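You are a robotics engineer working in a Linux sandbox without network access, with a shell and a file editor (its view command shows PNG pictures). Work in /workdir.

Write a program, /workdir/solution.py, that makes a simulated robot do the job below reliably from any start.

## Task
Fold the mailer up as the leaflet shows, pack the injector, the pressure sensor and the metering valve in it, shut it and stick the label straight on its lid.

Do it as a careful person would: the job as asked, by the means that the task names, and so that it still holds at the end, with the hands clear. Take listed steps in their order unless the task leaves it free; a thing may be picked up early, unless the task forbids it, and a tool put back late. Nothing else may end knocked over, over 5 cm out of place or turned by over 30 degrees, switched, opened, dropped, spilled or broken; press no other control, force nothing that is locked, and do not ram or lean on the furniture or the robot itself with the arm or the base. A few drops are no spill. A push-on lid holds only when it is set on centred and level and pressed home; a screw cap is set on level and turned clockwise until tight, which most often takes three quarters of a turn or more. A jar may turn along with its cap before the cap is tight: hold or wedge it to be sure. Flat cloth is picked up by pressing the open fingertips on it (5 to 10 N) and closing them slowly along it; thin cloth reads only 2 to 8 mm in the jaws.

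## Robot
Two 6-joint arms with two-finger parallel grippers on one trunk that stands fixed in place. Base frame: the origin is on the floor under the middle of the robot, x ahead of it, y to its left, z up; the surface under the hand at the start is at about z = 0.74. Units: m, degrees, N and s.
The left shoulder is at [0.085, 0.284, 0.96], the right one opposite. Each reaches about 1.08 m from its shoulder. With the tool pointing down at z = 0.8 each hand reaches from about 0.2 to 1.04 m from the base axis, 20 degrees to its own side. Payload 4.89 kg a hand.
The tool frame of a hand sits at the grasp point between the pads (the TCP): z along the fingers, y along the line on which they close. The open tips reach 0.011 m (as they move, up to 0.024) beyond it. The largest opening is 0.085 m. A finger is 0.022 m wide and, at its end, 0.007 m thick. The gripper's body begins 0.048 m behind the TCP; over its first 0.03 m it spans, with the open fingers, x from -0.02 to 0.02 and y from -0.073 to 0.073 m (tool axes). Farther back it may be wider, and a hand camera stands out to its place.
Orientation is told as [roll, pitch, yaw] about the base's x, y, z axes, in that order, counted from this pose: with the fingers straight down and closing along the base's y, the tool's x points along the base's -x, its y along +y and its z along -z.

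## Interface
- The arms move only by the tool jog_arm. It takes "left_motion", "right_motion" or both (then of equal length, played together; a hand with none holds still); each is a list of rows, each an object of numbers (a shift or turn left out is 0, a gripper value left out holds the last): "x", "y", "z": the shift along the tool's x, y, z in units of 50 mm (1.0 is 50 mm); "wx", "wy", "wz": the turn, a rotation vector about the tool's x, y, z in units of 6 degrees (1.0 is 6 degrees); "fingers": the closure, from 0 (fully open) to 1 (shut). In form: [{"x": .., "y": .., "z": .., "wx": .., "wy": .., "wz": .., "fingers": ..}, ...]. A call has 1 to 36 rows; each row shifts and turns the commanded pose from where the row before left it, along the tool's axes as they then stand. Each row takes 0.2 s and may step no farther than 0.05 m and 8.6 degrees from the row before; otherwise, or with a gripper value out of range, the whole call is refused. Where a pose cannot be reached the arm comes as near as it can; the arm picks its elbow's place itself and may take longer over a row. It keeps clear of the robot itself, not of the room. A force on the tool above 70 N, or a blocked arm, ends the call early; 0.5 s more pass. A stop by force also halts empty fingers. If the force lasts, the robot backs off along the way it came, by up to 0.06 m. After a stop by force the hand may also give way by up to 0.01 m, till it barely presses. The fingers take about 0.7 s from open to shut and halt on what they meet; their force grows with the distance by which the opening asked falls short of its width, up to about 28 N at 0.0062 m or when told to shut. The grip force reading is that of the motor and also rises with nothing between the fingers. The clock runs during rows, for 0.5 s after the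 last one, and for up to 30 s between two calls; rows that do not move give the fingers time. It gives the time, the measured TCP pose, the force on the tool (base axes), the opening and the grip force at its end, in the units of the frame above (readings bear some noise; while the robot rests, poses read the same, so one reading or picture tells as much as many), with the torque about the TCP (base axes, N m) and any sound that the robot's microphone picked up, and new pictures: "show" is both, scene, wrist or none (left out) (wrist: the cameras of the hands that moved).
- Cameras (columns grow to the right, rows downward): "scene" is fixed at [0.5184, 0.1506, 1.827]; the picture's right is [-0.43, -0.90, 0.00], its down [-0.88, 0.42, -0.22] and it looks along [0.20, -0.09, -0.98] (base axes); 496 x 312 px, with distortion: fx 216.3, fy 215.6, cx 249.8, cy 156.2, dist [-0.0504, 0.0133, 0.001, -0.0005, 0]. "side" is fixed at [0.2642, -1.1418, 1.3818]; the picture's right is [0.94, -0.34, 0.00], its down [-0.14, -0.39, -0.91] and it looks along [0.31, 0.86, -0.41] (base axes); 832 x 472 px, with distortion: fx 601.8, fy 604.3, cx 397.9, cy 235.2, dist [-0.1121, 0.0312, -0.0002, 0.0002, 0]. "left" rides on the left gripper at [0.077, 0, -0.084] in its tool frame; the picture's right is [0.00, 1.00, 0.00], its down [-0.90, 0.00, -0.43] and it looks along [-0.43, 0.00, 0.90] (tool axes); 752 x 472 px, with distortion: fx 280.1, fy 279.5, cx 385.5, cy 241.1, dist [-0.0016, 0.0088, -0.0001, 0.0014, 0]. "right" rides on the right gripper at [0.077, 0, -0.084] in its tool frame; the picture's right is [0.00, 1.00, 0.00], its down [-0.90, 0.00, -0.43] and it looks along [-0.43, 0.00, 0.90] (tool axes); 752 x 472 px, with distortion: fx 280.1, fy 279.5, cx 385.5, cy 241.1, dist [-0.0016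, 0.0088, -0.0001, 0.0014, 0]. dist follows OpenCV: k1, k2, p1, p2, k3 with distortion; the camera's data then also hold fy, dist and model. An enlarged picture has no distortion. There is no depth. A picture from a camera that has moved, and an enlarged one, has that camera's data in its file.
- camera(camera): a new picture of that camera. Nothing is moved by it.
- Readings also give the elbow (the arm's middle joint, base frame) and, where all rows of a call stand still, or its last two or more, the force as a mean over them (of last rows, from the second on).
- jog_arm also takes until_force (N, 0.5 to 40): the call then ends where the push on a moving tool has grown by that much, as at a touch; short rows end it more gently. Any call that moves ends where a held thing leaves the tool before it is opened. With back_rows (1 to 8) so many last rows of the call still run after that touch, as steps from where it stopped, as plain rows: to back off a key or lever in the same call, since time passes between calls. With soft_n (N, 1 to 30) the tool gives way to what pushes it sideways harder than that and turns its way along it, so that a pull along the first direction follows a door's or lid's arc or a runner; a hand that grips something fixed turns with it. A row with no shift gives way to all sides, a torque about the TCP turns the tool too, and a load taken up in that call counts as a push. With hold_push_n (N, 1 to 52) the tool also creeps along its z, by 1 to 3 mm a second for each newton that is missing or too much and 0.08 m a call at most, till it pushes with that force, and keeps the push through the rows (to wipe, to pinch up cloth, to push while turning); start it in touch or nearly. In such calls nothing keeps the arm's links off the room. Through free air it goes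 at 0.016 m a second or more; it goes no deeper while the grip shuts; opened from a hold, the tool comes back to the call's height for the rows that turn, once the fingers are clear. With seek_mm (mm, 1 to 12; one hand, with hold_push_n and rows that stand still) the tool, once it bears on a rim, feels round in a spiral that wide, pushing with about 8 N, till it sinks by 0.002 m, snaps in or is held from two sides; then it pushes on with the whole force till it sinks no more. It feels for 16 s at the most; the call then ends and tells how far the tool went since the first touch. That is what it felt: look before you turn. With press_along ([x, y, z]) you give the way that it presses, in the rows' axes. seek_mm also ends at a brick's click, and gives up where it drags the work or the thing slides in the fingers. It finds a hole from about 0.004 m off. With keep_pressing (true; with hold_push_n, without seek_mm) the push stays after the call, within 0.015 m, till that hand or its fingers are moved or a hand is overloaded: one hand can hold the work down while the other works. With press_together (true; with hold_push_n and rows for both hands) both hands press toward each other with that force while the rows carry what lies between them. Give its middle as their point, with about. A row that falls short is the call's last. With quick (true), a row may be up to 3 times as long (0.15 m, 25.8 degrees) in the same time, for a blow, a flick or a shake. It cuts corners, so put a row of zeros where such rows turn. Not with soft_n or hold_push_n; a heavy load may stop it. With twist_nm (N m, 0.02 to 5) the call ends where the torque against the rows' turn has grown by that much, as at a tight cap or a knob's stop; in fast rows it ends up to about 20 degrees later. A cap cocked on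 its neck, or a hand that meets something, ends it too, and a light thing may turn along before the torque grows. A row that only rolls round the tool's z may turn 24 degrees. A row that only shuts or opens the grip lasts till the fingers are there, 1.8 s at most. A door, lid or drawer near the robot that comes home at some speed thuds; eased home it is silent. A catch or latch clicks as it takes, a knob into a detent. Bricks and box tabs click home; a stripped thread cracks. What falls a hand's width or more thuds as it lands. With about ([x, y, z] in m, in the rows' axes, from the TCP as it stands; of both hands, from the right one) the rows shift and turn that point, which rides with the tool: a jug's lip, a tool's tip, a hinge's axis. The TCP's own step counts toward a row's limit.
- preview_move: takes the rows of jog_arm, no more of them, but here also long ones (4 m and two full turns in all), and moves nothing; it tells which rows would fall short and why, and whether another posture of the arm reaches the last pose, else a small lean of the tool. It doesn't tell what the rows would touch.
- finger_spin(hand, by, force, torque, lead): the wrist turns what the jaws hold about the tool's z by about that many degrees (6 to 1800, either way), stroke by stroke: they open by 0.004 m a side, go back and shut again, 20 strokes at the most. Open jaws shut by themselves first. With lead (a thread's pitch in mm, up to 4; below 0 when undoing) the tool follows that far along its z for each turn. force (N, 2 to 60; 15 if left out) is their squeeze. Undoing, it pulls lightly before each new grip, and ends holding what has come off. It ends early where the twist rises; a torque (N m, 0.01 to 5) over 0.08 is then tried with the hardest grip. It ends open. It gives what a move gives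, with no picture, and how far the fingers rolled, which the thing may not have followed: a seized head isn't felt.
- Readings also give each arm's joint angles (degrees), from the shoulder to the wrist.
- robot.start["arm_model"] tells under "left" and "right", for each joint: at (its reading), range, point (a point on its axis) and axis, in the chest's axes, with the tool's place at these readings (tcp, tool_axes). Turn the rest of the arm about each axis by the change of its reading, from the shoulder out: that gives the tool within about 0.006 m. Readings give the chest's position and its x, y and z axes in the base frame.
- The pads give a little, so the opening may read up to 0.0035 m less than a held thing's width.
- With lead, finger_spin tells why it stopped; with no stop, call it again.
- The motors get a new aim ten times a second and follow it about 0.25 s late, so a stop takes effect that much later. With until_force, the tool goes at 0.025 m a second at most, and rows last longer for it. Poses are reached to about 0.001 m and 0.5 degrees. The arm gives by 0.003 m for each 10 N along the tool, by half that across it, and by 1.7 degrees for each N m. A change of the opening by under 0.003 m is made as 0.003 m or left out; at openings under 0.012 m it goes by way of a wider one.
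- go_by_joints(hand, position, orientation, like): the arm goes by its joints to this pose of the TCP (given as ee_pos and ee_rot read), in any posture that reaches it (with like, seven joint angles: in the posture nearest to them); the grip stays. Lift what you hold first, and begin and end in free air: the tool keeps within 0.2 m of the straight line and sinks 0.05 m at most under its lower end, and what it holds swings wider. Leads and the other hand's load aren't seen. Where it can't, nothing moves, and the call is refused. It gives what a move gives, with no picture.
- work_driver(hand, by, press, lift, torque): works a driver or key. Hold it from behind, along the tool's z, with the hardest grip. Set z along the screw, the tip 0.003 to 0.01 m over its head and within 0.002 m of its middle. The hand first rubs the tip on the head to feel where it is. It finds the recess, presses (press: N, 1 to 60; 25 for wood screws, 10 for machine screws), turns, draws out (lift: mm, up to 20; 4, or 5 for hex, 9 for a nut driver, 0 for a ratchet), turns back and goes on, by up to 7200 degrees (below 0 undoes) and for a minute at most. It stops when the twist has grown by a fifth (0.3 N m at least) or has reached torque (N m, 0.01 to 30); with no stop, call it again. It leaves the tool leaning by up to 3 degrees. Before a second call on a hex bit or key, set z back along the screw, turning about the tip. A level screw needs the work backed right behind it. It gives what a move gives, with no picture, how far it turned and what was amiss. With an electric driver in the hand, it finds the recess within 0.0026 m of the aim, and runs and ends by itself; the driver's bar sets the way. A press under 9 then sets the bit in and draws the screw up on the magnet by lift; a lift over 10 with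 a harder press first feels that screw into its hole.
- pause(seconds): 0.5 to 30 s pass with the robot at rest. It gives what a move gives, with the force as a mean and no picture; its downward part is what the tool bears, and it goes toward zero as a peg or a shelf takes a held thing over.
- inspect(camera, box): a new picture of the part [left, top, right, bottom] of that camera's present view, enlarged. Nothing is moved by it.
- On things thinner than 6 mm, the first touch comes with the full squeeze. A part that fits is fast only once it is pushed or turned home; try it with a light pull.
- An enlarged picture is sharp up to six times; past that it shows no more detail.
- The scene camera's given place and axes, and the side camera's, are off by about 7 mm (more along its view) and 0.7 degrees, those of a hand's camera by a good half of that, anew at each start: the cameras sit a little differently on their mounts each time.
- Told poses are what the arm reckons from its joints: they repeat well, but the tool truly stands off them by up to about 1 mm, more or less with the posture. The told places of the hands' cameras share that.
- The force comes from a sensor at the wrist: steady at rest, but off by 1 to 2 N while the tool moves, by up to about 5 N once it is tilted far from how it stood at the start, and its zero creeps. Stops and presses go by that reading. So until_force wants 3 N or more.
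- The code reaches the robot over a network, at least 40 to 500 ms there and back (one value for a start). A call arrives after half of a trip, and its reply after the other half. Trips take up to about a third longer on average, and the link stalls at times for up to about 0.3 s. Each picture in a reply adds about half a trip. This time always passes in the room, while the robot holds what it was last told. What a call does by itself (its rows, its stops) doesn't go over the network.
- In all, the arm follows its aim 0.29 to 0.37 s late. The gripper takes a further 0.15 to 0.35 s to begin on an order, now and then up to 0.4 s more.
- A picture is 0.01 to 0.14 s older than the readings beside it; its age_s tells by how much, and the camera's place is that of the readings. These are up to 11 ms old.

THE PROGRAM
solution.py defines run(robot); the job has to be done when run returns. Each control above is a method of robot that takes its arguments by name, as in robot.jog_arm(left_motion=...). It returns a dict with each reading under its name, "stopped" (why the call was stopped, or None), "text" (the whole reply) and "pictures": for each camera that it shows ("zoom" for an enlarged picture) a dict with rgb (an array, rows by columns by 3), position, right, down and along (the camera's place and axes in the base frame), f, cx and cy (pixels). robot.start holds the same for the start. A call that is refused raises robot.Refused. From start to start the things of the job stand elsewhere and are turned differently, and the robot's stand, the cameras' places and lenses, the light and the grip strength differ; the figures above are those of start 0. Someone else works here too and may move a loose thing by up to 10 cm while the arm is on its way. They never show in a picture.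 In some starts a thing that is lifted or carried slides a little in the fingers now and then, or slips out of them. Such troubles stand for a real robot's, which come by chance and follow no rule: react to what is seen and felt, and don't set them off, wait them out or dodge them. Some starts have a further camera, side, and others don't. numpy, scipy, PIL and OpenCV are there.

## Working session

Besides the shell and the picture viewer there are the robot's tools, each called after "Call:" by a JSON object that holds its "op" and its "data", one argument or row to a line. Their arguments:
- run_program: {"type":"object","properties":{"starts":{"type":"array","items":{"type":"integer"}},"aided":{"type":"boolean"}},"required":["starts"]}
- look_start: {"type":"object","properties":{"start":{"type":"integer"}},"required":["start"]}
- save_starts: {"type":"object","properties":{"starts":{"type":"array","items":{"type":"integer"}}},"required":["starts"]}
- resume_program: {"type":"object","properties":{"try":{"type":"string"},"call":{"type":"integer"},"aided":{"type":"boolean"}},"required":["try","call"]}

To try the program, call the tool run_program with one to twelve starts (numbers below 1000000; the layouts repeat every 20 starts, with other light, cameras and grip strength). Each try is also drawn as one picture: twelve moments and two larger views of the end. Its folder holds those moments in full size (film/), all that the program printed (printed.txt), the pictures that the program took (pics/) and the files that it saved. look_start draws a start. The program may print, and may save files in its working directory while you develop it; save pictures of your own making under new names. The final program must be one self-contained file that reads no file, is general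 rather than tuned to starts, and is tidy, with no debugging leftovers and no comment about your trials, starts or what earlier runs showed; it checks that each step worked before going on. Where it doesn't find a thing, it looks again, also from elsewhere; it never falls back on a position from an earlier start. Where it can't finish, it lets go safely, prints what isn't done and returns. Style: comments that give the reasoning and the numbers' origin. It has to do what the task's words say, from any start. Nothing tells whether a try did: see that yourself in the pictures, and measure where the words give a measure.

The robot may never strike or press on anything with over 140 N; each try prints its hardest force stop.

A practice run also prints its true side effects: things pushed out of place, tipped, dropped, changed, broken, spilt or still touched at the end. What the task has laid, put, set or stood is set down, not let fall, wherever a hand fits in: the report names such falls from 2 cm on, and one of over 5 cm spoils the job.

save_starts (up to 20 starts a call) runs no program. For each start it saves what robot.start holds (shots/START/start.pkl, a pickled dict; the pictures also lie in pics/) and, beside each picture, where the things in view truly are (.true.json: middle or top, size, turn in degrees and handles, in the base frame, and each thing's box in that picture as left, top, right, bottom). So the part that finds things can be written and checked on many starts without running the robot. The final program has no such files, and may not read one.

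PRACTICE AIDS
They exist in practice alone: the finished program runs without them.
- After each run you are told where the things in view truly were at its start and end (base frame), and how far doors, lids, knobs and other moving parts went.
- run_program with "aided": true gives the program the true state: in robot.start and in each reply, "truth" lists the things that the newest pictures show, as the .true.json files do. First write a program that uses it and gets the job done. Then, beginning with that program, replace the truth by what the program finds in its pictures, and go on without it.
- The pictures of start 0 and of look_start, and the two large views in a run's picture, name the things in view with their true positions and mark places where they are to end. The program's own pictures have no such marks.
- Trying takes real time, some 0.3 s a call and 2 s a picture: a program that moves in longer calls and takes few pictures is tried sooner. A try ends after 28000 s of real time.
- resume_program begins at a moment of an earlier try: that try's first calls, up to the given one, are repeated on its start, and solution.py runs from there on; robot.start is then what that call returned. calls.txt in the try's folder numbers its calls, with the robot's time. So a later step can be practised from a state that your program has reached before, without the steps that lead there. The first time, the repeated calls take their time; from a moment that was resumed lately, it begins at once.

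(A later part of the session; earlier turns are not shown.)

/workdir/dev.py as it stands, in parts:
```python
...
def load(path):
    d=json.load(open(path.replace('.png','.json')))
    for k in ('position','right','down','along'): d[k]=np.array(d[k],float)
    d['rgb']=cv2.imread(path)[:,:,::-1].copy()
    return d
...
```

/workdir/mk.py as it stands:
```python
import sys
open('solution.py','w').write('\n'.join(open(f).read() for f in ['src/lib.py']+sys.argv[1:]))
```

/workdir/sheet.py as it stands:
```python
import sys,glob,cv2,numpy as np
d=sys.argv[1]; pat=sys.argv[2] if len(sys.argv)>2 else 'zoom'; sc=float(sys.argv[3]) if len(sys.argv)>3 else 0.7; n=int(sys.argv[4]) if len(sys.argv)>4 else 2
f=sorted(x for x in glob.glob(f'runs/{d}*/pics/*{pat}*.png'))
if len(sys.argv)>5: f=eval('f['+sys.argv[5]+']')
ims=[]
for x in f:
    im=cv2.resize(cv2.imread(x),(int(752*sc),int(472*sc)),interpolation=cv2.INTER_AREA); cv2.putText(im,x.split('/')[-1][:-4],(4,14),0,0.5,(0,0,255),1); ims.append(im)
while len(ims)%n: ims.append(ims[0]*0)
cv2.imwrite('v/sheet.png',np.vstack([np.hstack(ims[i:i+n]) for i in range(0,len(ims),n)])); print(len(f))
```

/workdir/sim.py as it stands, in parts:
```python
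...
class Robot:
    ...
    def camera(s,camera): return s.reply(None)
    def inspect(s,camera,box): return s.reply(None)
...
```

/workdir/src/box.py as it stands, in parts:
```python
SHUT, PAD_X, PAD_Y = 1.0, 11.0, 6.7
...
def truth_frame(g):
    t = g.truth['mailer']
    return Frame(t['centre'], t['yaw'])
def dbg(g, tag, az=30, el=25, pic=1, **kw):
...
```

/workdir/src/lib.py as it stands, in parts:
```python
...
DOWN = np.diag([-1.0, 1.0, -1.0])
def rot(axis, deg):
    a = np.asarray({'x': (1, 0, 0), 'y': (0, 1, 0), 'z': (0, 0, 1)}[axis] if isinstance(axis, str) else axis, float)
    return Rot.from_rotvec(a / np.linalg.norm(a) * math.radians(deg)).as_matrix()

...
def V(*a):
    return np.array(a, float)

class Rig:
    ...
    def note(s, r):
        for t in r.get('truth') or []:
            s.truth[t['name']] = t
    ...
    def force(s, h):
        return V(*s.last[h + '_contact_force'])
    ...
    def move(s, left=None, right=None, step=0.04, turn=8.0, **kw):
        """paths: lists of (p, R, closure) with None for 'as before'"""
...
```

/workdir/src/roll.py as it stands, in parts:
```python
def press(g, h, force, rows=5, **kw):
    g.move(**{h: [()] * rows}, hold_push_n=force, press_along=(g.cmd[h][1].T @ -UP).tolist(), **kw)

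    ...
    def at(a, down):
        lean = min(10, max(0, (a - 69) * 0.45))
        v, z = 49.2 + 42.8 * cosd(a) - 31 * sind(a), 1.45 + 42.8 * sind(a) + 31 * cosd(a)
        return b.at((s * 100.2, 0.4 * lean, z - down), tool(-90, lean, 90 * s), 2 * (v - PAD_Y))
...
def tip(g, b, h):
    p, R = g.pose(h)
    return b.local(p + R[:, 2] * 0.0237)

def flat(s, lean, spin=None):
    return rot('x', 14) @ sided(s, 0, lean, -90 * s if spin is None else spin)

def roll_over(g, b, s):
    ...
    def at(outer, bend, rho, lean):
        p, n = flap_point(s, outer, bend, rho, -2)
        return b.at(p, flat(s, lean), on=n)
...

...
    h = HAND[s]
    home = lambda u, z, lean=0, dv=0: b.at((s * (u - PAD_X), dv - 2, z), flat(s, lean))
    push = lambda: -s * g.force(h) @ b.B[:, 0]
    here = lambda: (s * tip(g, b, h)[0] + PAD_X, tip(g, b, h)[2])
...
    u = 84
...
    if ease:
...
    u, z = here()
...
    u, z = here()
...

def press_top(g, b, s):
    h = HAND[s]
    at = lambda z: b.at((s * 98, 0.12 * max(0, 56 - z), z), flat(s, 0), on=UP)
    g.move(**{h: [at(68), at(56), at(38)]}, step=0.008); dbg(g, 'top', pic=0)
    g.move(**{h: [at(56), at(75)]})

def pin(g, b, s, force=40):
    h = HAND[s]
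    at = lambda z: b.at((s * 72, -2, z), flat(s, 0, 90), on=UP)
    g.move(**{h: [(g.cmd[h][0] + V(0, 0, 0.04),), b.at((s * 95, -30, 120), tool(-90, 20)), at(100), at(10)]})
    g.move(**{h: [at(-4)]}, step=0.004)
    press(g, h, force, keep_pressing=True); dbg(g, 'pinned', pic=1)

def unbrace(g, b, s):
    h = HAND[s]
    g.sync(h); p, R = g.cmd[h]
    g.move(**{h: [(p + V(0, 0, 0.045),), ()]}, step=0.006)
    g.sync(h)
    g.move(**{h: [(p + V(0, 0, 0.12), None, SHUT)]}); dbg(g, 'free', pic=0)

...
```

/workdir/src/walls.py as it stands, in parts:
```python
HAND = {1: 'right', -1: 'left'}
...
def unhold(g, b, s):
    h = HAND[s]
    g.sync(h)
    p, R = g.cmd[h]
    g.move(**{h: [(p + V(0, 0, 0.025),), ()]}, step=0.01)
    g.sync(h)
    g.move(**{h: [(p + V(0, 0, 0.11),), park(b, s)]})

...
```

```bash
cd /workdir
python3 - <<'E'
import re
s=open('src/roll.py').read()
a=s.index('def latch'); b=s.index('def press_top')
s=s[:a]+'''def latch(g, b, s, ease=False):
    h = HAND[s]
    home = lambda u, z, lean=0, dv=0: b.at((s * (u - PAD_X), dv - 2, z), flat(s, lean))
    push = lambda: -s * g.force(h) @ b.B[:, 0]
    here = lambda: (s * tip(g, b, h)[0] + PAD_X, tip(g, b, h)[2])
    g.move(**{h: [home(69, 24, -3), home(69, 12, -7), home(84, 13, -7)]}, step=0.005); dbg(g, f'foot {tip(g, b, h).round(1)}', pic=0)
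    u = 84
    for k in range(8):
        was = here()[0]
        u += 6.5 if u < 95 else 2.5
        g.move(**{h: [home(u, min(here()[1] + 1.5, 17), -7)]}, step=0.004); dbg(g, f'foot {tip(g, b, h).round(1)}', pic=0)
        if push() > 11 and here()[0] > 94 and here()[0] - was < 1: break
    if ease:
        press(g, HAND[-s], 14, rows=8, keep_pressing=True); dbg(g, 'eased', pic=0)
    u, z = here()
    g.move(**{h: [home(u + 4, z, -7), home(u + 4, z - 13, -7), ()]}, step=0.003); dbg(g, f'drag {tip(g, b, h).round(1)}', pic=0)
    u, z = here()
    g.move(**{h: [home(u - 7, z + 2, -7), home(u - 14, z + 6), home(u - 14, 70)]}); dbg(g, 'off', pic=0)

'''+s[b:]
open('src/roll.py','w').write(s)
E
cat > src/r5.py <<'E'
def run(robot):
    g = Rig(robot)
    g.note(robot.camera(camera='scene'))
    unbrace(g, truth_frame(g), -1)
    pin(g, truth_frame(g), 1)
    roll_over(g, truth_frame(g), -1)
    latch(g, truth_frame(g), -1)
    press_top(g, truth_frame(g), -1)
    unhold(g, truth_frame(g), 1)
    dbg(g, 'end', pic=2)
E
python3 mk.py src/box.py src/walls.py src/roll.py src/r5.py
```

```text
(no output)
```

Call:
{"op": "resume_program", "data": {
  "try": "034_start14",
  "call": 82,
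  "aided": true
}}

```text
start 14: the program ran to its end; ended at 225 s after 23 calls; force stops 0; side effects: none; picture: runs/035_start14/film.png
truly, at the start (base frame, m): mailer middle [0.715, -0.007, 0.741], turned -85.0 degrees; injector middle [0.649, 0.325, 0.75], turned -84.0 degrees; mailer inside top [0.719, -0.007, 0.743], turned -85.0 degrees; pressure sensor middle [0.802, 0.307, 0.752], turned -74.0 degrees; metering valve middle [0.89, 0.216, 0.751], turned -115.0 degrees; label middle [0.722, -0.403, 0.816], turned -114.0 degrees; mailer right front ear middle [0.651, -0.134, 0.741], turned to -0.0 degrees (shut 90.0, open 0.0); mailer right inner wall middle [0.73, -0.195, 0.741], turned to 0.0 degrees (shut 90.0, open 0.0); mailer right wall top middle [0.728, -0.167, 0.741], turned to 0.0 degrees (shut 90.0, open 0.0); mailer right outer wall middle [0.725, -0.137, 0.741], turned to -0.0 degrees (shut 90.0, open 0.0); mailer front wall middle [0.64, -0.013, 0.741], turned to 0.0 degrees (shut 90.0, open 0.0); mailer right back ear middle [0.798, -0.122, 0.741], turned to 0.0 degrees (shut 90.0, open 0.0); label feeder middle [0.77, -0.424, 0.777], turned -114.0 degrees; mailer left inner wall middle [0.7, 0.181, 0.741], turned to 0.0 degrees (shut 90.0, open 0.0); mailer left wall top middle [0.702, 0.152, 0.741], turned to -0.0 degrees (shut 90.0, open 0.0); mailer left outer wall middle [0.704, 0.122, 0.741], turned to -0.0 degrees (shut 90.0, open 0.0)
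truly, at the end (base frame, m): mailer middle [0.662, -0.033, 0.741], turned -93.0 degrees; injector middle [0.649, 0.325, 0.75], turned -84.0 degrees; mailer inside top [0.666, -0.033, 0.743], turned -93.0 degrees; pressure sensor middle [0.802, 0.307, 0.752], turned -74.0 degrees; metering valve middle [0.89, 0.216, 0.751], turned -115.0 degrees; label middle [0.722, -0.403, 0.816], turned -114.0 degrees; mailer left wall top middle [0.668, 0.067, 0.794], turned to 94.1 degrees (shut 90.0, open 0.0); mailer left lid wing middle [0.72, 0.075, 0.842], turned to -1.4 degrees (shut 90.0, open 0.0); mailer left inner wall middle [0.668, 0.063, 0.768], turned to 85.2 degrees (shut 90.0, open 0.0); mailer left outer wall middle [0.669, 0.07, 0.768], turned to 89.5 degrees (shut 90.0, open 0.0); mailer left front ear middle [0.64, 0.068, 0.767], turned to 89.4 degrees (shut 90.0, open 0.0); mailer left back ear middle [0.696, 0.065, 0.767], turned to 89.4 degrees (shut 90.0, open 0.0); mailer lid middle [0.713, -0.036, 0.842], turned to -1.0 degrees (shut 90.0, open 0.0); mailer front wall middle [0.613, -0.03, 0.768], turned to 89.1 degrees (shut 90.0, open 0.0); mailer back wall middle [0.711, -0.036, 0.768], turned to 89.7 degrees (shut 90.0, open 0.0); mailer tuck flap middle [0.714, -0.036, 0.912], turned to 0.9 degrees (shut 90.0, open 0.0)
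truly, parts that move: mailer right front ear turns from 90 (shut) to 0 (open) degrees: -0 at the start, -0 to 89.6 on the way, 89.4 at the end; mailer right inner wall turns from 90 (shut) to 0 (open) degrees: 0 at the start, 0 to 110.2 on the way, 84.7 at the end; mailer right wall top turns from 90 (shut) to 0 (open) degrees: 0 at the start, 0 to 94.6 on the way, 94.5 at the end; mailer right outer wall turns from 90 (shut) to 0 (open) degrees: -0 at the start, -0 to 90.1 on the way, 89.5 at the end; mailer front wall turns from 90 (shut) to 0 (open) degrees: 0 at the start, 0 to 90 on the way, 89.1 at the end; mailer right back ear turns from 90 (shut) to 0 (open) degrees: 0 at the start, 0 to 0 on the way, 0 at the end; mailer left inner wall turns from 90 (shut) to 0 (open) degrees: 0 at the start, 0 to 108.8 on the way, 85.2 at the end; mailer left wall top turns from 90 (shut) to 0 (open) degrees: -0 at the start, -0 to 97.8 on the way, 94.1 at the end
   >> ['stopped in row 5 (left hand): the held thing left the tool; the commanded pose is now the measured one']
[free] t=185 rwt=95 row=90 riw=85 rfe=89 fw=90 bw=90 (0.670 -0.033 -91.0 t0) L F[-1, -1, -1] e0 g0 R F[-1, 0, 0] e0 g0
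[pinned] t=194 riw=85 row=90 rwt=94 rfe=89 bw=90 fw=88 (0.663 -0.034 -93.0 t0) L F[0, -1, -1] e1 g0 R F[-6, -5, 41] e5 g0
[up] t=198 riw=85 row=90 liw=14 rwt=94 rfe=89 lwt=30 bw=90 fw=87 low=90 (0.663 -0.034 -93.0 t0) L F[-1, -1, 1] e2 g0 R F[-5, -4, 39] e5 g0
[bent] t=200 riw=85 liw=12 row=90 rwt=94 rfe=89 lwt=70 low=90 lfe=90 lbe=90 (0.663 -0.034 -93.0 t0) L F[0, -2, 2] e2 g0 R F[-5, -4, 39] e5 g0
[down] t=201 riw=85 liw=33 row=90 rwt=94 lwt=91 rfe=89 lfe=89 low=87 lbe=89 bw=90 (0.663 -0.034 -93.0 t0) L F[0, -4, 2] e2 g0 R F[-5, -4, 40] e5 g0
[foot [-70.6  -3.5  13.7]] t=204 liw=62 riw=85 row=90 low=89 lwt=98 lfe=89 rwt=94 rfe=89 lbe=89 fw=87 (0.663 -0.034 -93.0 t0) L F[-2, -8, -1] e3 g0 R F[-5, -4, 39] e5 g0
[foot [-74.2  -3.4  16.8]] t=205 liw=66 riw=85 row=90 lwt=95 low=89 lfe=89 rwt=94 rfe=89 lbe=89 fw=86 (0.663 -0.033 -93.0 t0) L F[-2, -16, 0] e5 g0 R F[-5, 1, 40] e6 g0
[foot [-82.1  -3.6  18.2]] t=207 liw=99 riw=85 lwt=73 low=89 lfe=89 row=90 rwt=94 rfe=89 lbe=89 bw=90 (0.663 -0.032 -93.0 t0) L F[-2, -12, -1] e4 g0 R F[-6, 2, 40] e6 g0
[foot [-85.   -3.4  18.4]] t=208 liw=106 riw=85 lwt=70 low=90 lfe=89 row=90 rwt=94 rfe=89 lbe=89 bw=90 (0.663 -0.032 -93.0 t0) L F[-2, -11, 1] e4 g0 R F[-6, 2, 41] e6 g0
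[foot [-87.3  -3.2  18.2]] t=209 liw=109 lwt=71 riw=85 low=90 lfe=90 row=90 rwt=94 rfe=89 lbe=90 bw=90 (0.663 -0.032 -93.0 t0) L F[-2, -11, -1] e4 g0 R F[-5, 3, 40] e6 g0
[foot [-87.5  -3.2  18.1]] t=210 liw=108 lwt=72 riw=85 low=90 lfe=89 row=90 rwt=94 rfe=89 lbe=89 bw=90 (0.663 -0.032 -93.0 t0) L F[0, -18, -2] e6 g0 R F[-5, 3, 41] e6 g0
   >> ['heard: click']
[drag [-87.5  -2.4  11.6]] t=212 liw=100 low=90 riw=85 lfe=89 lwt=80 row=90 rwt=94 lbe=89 rfe=89 bw=90 (0.663 -0.032 -93.0 t0) L F[-3, -12, 8] e8 g0 R F[-5, 3, 40] e6 g0
[off] t=215 riw=85 row=90 rwt=94 rfe=89 lwt=80 liw=99 low=90 lfe=89 lbe=89 (0.664 -0.032 -93.0 t0) L F[0, -1, -1] e0 g0 R F[-6, 1, 41] e6 g0
[top] t=217 lwt=94 riw=85 row=90 rwt=94 rfe=89 liw=85 low=90 lfe=90 lbe=90 (0.664 -0.032 -93.0 t0) L F[-14, 1, 32] e16 g0 R F[-3, 2, 39] e6 g0
[end] t=224 lwt=94 liw=85 low=90 lfe=89 lbe=89 fw=89 bw=90 (0.662 -0.033 -93.0 t0) L F[-1, -1, -1] e1 g0 R F[0, 0, 0] e0 g0
```

```bash
cd /workdir; tail -3 runs/035_start14/calls.txt; ls runs/035_start14/pics | tail -5; ls runs/035_start14/film
```

```text
103 224.1 s jog_arm
104 224.2 s camera
105 224.5 s inspect
117_scene.png
142_side.json
142_side.png
143_zoom.json
143_zoom.png
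00_167s.png
01_176s.png
02_176s.png
03_181s.png
04_191s.png
05_191s.png
06_201s.png
07_201s.png
08_212s.png
09_224s.png
10_224s.png
11_225s.png
```

View /workdir/runs/035_start14/film.png

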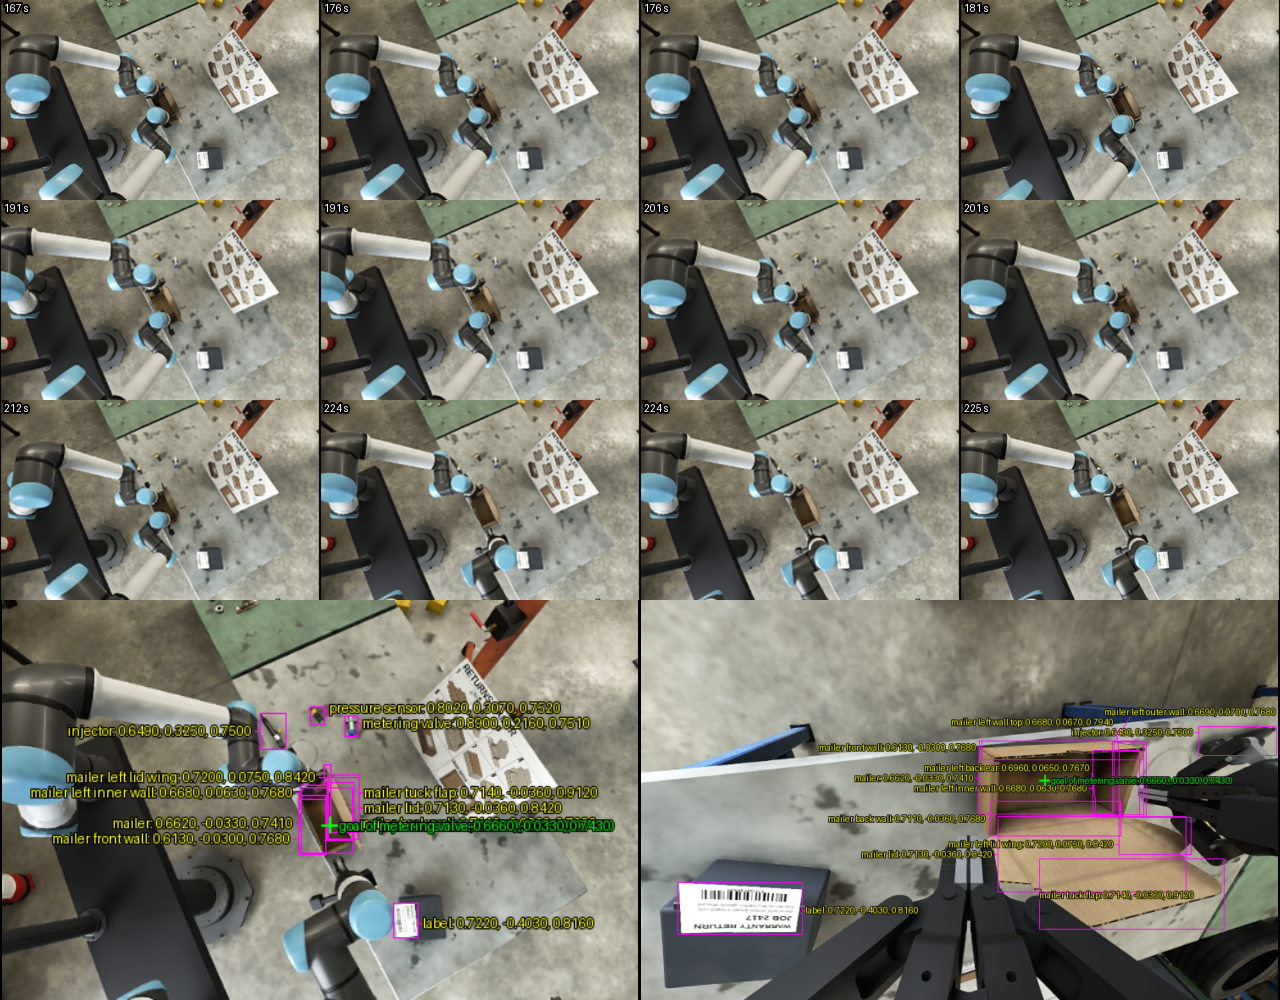

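```bash
cd /workdir && ls v | head -80; cat dev.py; python3 -c "
import json
for t in json.load(open('shots/14/pics/000_scene.true.json')):
    if not t['name'].startswith('mailer ') or 'inside' in t['name']: print(t)
" 2>&1 | cut -c1-400; ls shots/14 shots/14/pics
```

```text
layouts.png
leaf.png
ortho.png
scenes.png
sheet.png
sim.png
wrist.png
wrist2.png
import json, numpy as np, cv2, math
def load(path):
    d=json.load(open(path.replace('.png','.json')))
    for k in ('position','right','down','along'): d[k]=np.array(d[k],float)
    d['rgb']=cv2.imread(path)[:,:,::-1].copy()
    return d
def project(c,P):
    P=np.asarray(P,float)-c['position']
    z=P@c['along']; x=P@c['right']/z; y=P@c['down']/z
    if c.get('dist') is not None:
        k1,k2,p1,p2,k3=c['dist']; r2=x*x+y*y; k=1+k1*r2+k2*r2*r2+k3*r2**3
        x,y=x*k+2*p1*x*y+p2*(r2+2*x*x), y*k+p1*(r2+2*y*y)+2*p2*x*y
    return np.stack([c['f']*x+c['cx'], c.get('fy',c['f'])*y+c['cy']],-1)
def ortho(c,o,yaw,u0,u1,v0,v1,res,z):
    a=math.radians(yaw); U=np.array([math.cos(a),math.sin(a),0]); Vv=np.array([-math.sin(a),math.cos(a),0])
    u=np.arange(u0,u1,res); v=np.arange(v1,v0,-res)
    P=np.array([o[0],o[1],z])+u[None,:,None]*U+v[:,None,None]*Vv
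    m=project(c,P).astype(np.float32)
    return cv2.remap(c['rgb'],m[...,0],m[...,1],cv2.INTER_LINEAR)
Traceback (most recent call last):
  File "<string>", line 4, in <module>
    if not t['name'].startswith('mailer ') or 'inside' in t['name']: print(t)
           ~^^^^^^^^
TypeError: string indices must be integers, not 'str'
shots/14:
pics
start.pkl

shots/14/pics:
000_left.json
000_left.png
000_left.true.json
000_right.json
000_right.png
000_right.true.json
000_scene.json
000_scene.png
000_scene.true.json
000_side.json
000_side.png
000_side.true.json
```

```bash
cd /workdir && python3 -c "
import json
d=json.load(open('shots/14/pics/000_scene.true.json'))
print(d.keys())
for k in d:
  if isinstance(d[k],list):
    for t in d[k]:
      if isinstance(t,dict) and (not t['name'].startswith('mailer ') or 'inside' in t['name']): print(t)
  else: print(k,d[k])
" 2>&1 | cut -c1-500
cat > src/r5.py <<'E'
def zoom_at(g, cam, P, span, pic=None):
    c = pic or g.robot.camera(camera=cam)['pictures'][cam]
    p = V(*P) - V(*c['position']); z = p @ c['along']
    x, y, w = c['f'] * (p @ c['right']) / z + c['cx'], c['f'] * (p @ c['down']) / z + c['cy'], span / z * c['f'] / 2
    g.robot.inspect(camera=cam, box=[int(x - w), int(y - w * 0.63), int(x + w), int(y + w * 0.63)])
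def look_pose(P, height, yaw=0, tilt=0):
    R = rot('z', yaw) @ rot('y', tilt) @ DOWN
    along = R @ V(-0.43, 0, 0.90)
    cam = V(*P) - along * height
    return cam - R @ V(0.077, 0, -0.084), R
def run(robot):
    g = Rig(robot)
    g.note(robot.camera(camera='scene'))
    T = g.truth
    for n in ('injector', 'pressure sensor', 'metering valve'):
        P = T[n].get('middle') or T[n]['centre']
        p, R = look_pose(P, 0.22, 0, 20)
        g.move(left=[(p + V(0, 0, 0.05), R, 0), (p, R, 0)])
        zoom_at(g, 'left', P, 0.2)
    P = T['label'].get('middle') or T['label']['centre']
    p, R = look_pose(P, 0.24, 0, 20)
    g.move(right=[(p + V(0, 0, 0.05), R, 0), (p, R, 0)])
    zoom_at(g, 'right', P, 0.25)
    p, R = look_pose(P, 0.26, -24, -40)
    g.move(right=[(p + V(0, 0, 0.05), R, 0), (p, R, 0)])
    zoom_at(g, 'right', P, 0.25)
    zoom_at(g, 'side', P, 0.25)
    P = (0.662, -0.033, 0.78)
    p, R = look_pose(P, 0.30, 0, -5)
    g.move(left=[(V(0.7, 0.25, 1.0), R, 0), (p, R, 0)])
    zoom_at(g, 'left', P, 0.36)
E
python3 mk.py src/box.py src/walls.py src/roll.py src/r5.py
```

```text
dict_keys(['time_s', 'things'])
time_s 0.0
{'name': 'mailer', 'centre': [0.715, -0.007, 0.741], 'size': [0.206, 0.098, 0.003], 'yaw': -85.0, 'tilt': 0, 'foot_top_z': [0.74, 0.743], 'box': [238, 134, 284, 187]}
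{'name': 'injector', 'centre': [0.649, 0.325, 0.75], 'size': [0.15, 0.037, 0.025], 'yaw': -84.0, 'tilt': 12, 'foot_top_z': [0.731, 0.768], 'box': [201, 88, 221, 117]}
{'name': 'mailer inside', 'top': [0.719, -0.007, 0.743], 'size': [0.162, 0.071], 'yaw': -85.0}
{'name': 'pressure sensor', 'centre': [0.802, 0.307, 0.752], 'size': [0.062, 0.023, 0.026], 'yaw': -74.0, 'tilt': 8, 'foot_top_z': [0.735, 0.77], 'box': [240, 83, 251, 97]}
{'name': 'metering valve', 'centre': [0.89, 0.216, 0.751], 'size': [0.07, 0.042, 0.022], 'yaw': -115.0, 'tilt': 0, 'foot_top_z': [0.74, 0.762], 'box': [267, 90, 277, 106]}
{'name': 'label', 'centre': [0.722, -0.403, 0.816], 'size': [0.09, 0.06, 0.0], 'yaw': -114.0, 'tilt': 0, 'foot_top_z': [0.815, 0.816], 'box': [305, 236, 324, 263]}
{'name': 'label feeder', 'centre': [0.77, -0.424, 0.777], 'size': [0.12, 0.118, 0.075], 'yaw': -114.0, 'tilt': 0, 'foot_top_z': [0.74, 0.815], 'box': [309, 230, 347, 266]}
```

Call:
{"op": "resume_program", "data": {
  "try": "035_start14",
  "call": 103,
  "aided": true
}}

```text
start 14: the program ran to its end; ended at 246 s after 21 calls; force stops 0; side effects: none; picture: runs/036_start14/film.png
truly, at the start (base frame, m): mailer middle [0.715, -0.007, 0.741], turned -85.0 degrees; injector middle [0.649, 0.325, 0.75], turned -84.0 degrees; mailer inside top [0.719, -0.007, 0.743], turned -85.0 degrees; pressure sensor middle [0.802, 0.307, 0.752], turned -74.0 degrees; metering valve middle [0.89, 0.216, 0.751], turned -115.0 degrees; label middle [0.722, -0.403, 0.816], turned -114.0 degrees; mailer right front ear middle [0.651, -0.134, 0.741], turned to -0.0 degrees (shut 90.0, open 0.0); mailer right inner wall middle [0.73, -0.195, 0.741], turned to 0.0 degrees (shut 90.0, open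 0.0); mailer right wall top middle [0.728, -0.167, 0.741], turned to 0.0 degrees (shut 90.0, open 0.0); mailer right outer wall middle [0.725, -0.137, 0.741], turned to -0.0 degrees (shut 90.0, open 0.0); mailer front wall middle [0.64, -0.013, 0.741], turned to 0.0 degrees (shut 90.0, open 0.0); mailer right back ear middle [0.798, -0.122, 0.741], turned to 0.0 degrees (shut 90.0, open 0.0); label feeder middle [0.77, -0.424, 0.777], turned -114.0 degrees; mailer left inner wall middle [0.7, 0.181, 0.741], turned to 0.0 degrees (shut 90.0, open 0.0); mailer left wall top middle [0.702, 0.152, 0.741], turned to -0.0 degrees (shut 90.0, open 0.0); mailer left outer wall middle [0.704, 0.122, 0.741], turned to -0.0 degrees (shut 90.0, open 0.0)
truly, at the end (base frame, m): mailer middle [0.662, -0.033, 0.741], turned -93.0 degrees; injector middle [0.649, 0.325, 0.75], turned -84.0 degrees; mailer inside top [0.666, -0.033, 0.743], turned -93.0 degrees; pressure sensor middle [0.802, 0.307, 0.752], turned -74.0 degrees; metering valve middle [0.89, 0.216, 0.751], turned -115.0 degrees; label middle [0.722, -0.403, 0.816], turned -114.0 degrees; mailer tuck flap middle [0.714, -0.036, 0.912], turned to 0.9 degrees (shut 90.0, open 0.0); label feeder middle [0.77, -0.424, 0.777], turned -114.0 degrees; mailer lid middle [0.713, -0.036, 0.842], turned to -1.0 degrees (shut 90.0, open 0.0); mailer front wall middle [0.613, -0.03, 0.768], turned to 89.1 degrees (shut 90.0, open 0.0); mailer left wall top middle [0.668, 0.067, 0.794], turned to 94.1 degrees (shut 90.0, open 0.0); mailer left lid wing middle [0.72, 0.075, 0.842], turned to -1.4 degrees (shut 90.0, open 0.0); mailer right lid wing middle [0.706, -0.147, 0.842], turned to 0.0 degrees (shut 90.0, open 0.0); mailer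 left front ear middle [0.64, 0.068, 0.767], turned to 89.4 degrees (shut 90.0, open 0.0); mailer right wall top middle [0.656, -0.133, 0.794], turned to 94.5 degrees (shut 90.0, open 0.0); mailer left inner wall middle [0.668, 0.063, 0.768], turned to 85.2 degrees (shut 90.0, open 0.0)
truly, parts that move: mailer right front ear turns from 90 (shut) to 0 (open) degrees: -0 at the start, -0 to 89.4 on the way, 89.4 at the end; mailer right inner wall turns from 90 (shut) to 0 (open) degrees: 0 at the start, 0 to 84.7 on the way, 84.7 at the end; mailer right wall top turns from 90 (shut) to 0 (open) degrees: 0 at the start, 0 to 94.6 on the way, 94.5 at the end; mailer right outer wall turns from 90 (shut) to 0 (open) degrees: -0 at the start, -0 to 89.5 on the way, 89.5 at the end; mailer front wall turns from 90 (shut) to 0 (open) degrees: 0 at the start, 0 to 90 on the way, 89.1 at the end; mailer right back ear turns from 90 (shut) to 0 (open) degrees: 0 at the start, 0 to 0 on the way, 0 at the end; mailer left inner wall turns from 90 (shut) to 0 (open) degrees: 0 at the start, 0 to 108.8 on the way, 85.2 at the end; mailer left wall top turns from 90 (shut) to 0 (open) degrees: -0 at the start, -0 to 97.8 on the way, 94.1 at the end
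   >> ['left hand out of reach, approached as far as the arm can: row 2 (row 2: joint 3 at its end (1 is at the shoulder); short by 0.005 m and 0.0 degrees)']
```

```bash
cd /workdir && python3 sheet.py 036 zoom 0.9 2; ls runs/036_start14/pics
```

```text
7
144_scene.json
144_scene.png
146_left.json
146_left.png
147_zoom.json
147_zoom.png
149_left.json
149_left.png
150_zoom.json
150_zoom.png
152_left.json
152_left.png
153_zoom.json
153_zoom.png
156_right.json
156_right.png
157_zoom.json
157_zoom.png
159_right.json
159_right.png
160_zoom.json
160_zoom.png
161_side.json
161_side.png
162_zoom.json
162_zoom.png
164_left.json
164_left.png
165_zoom.json
165_zoom.png
```

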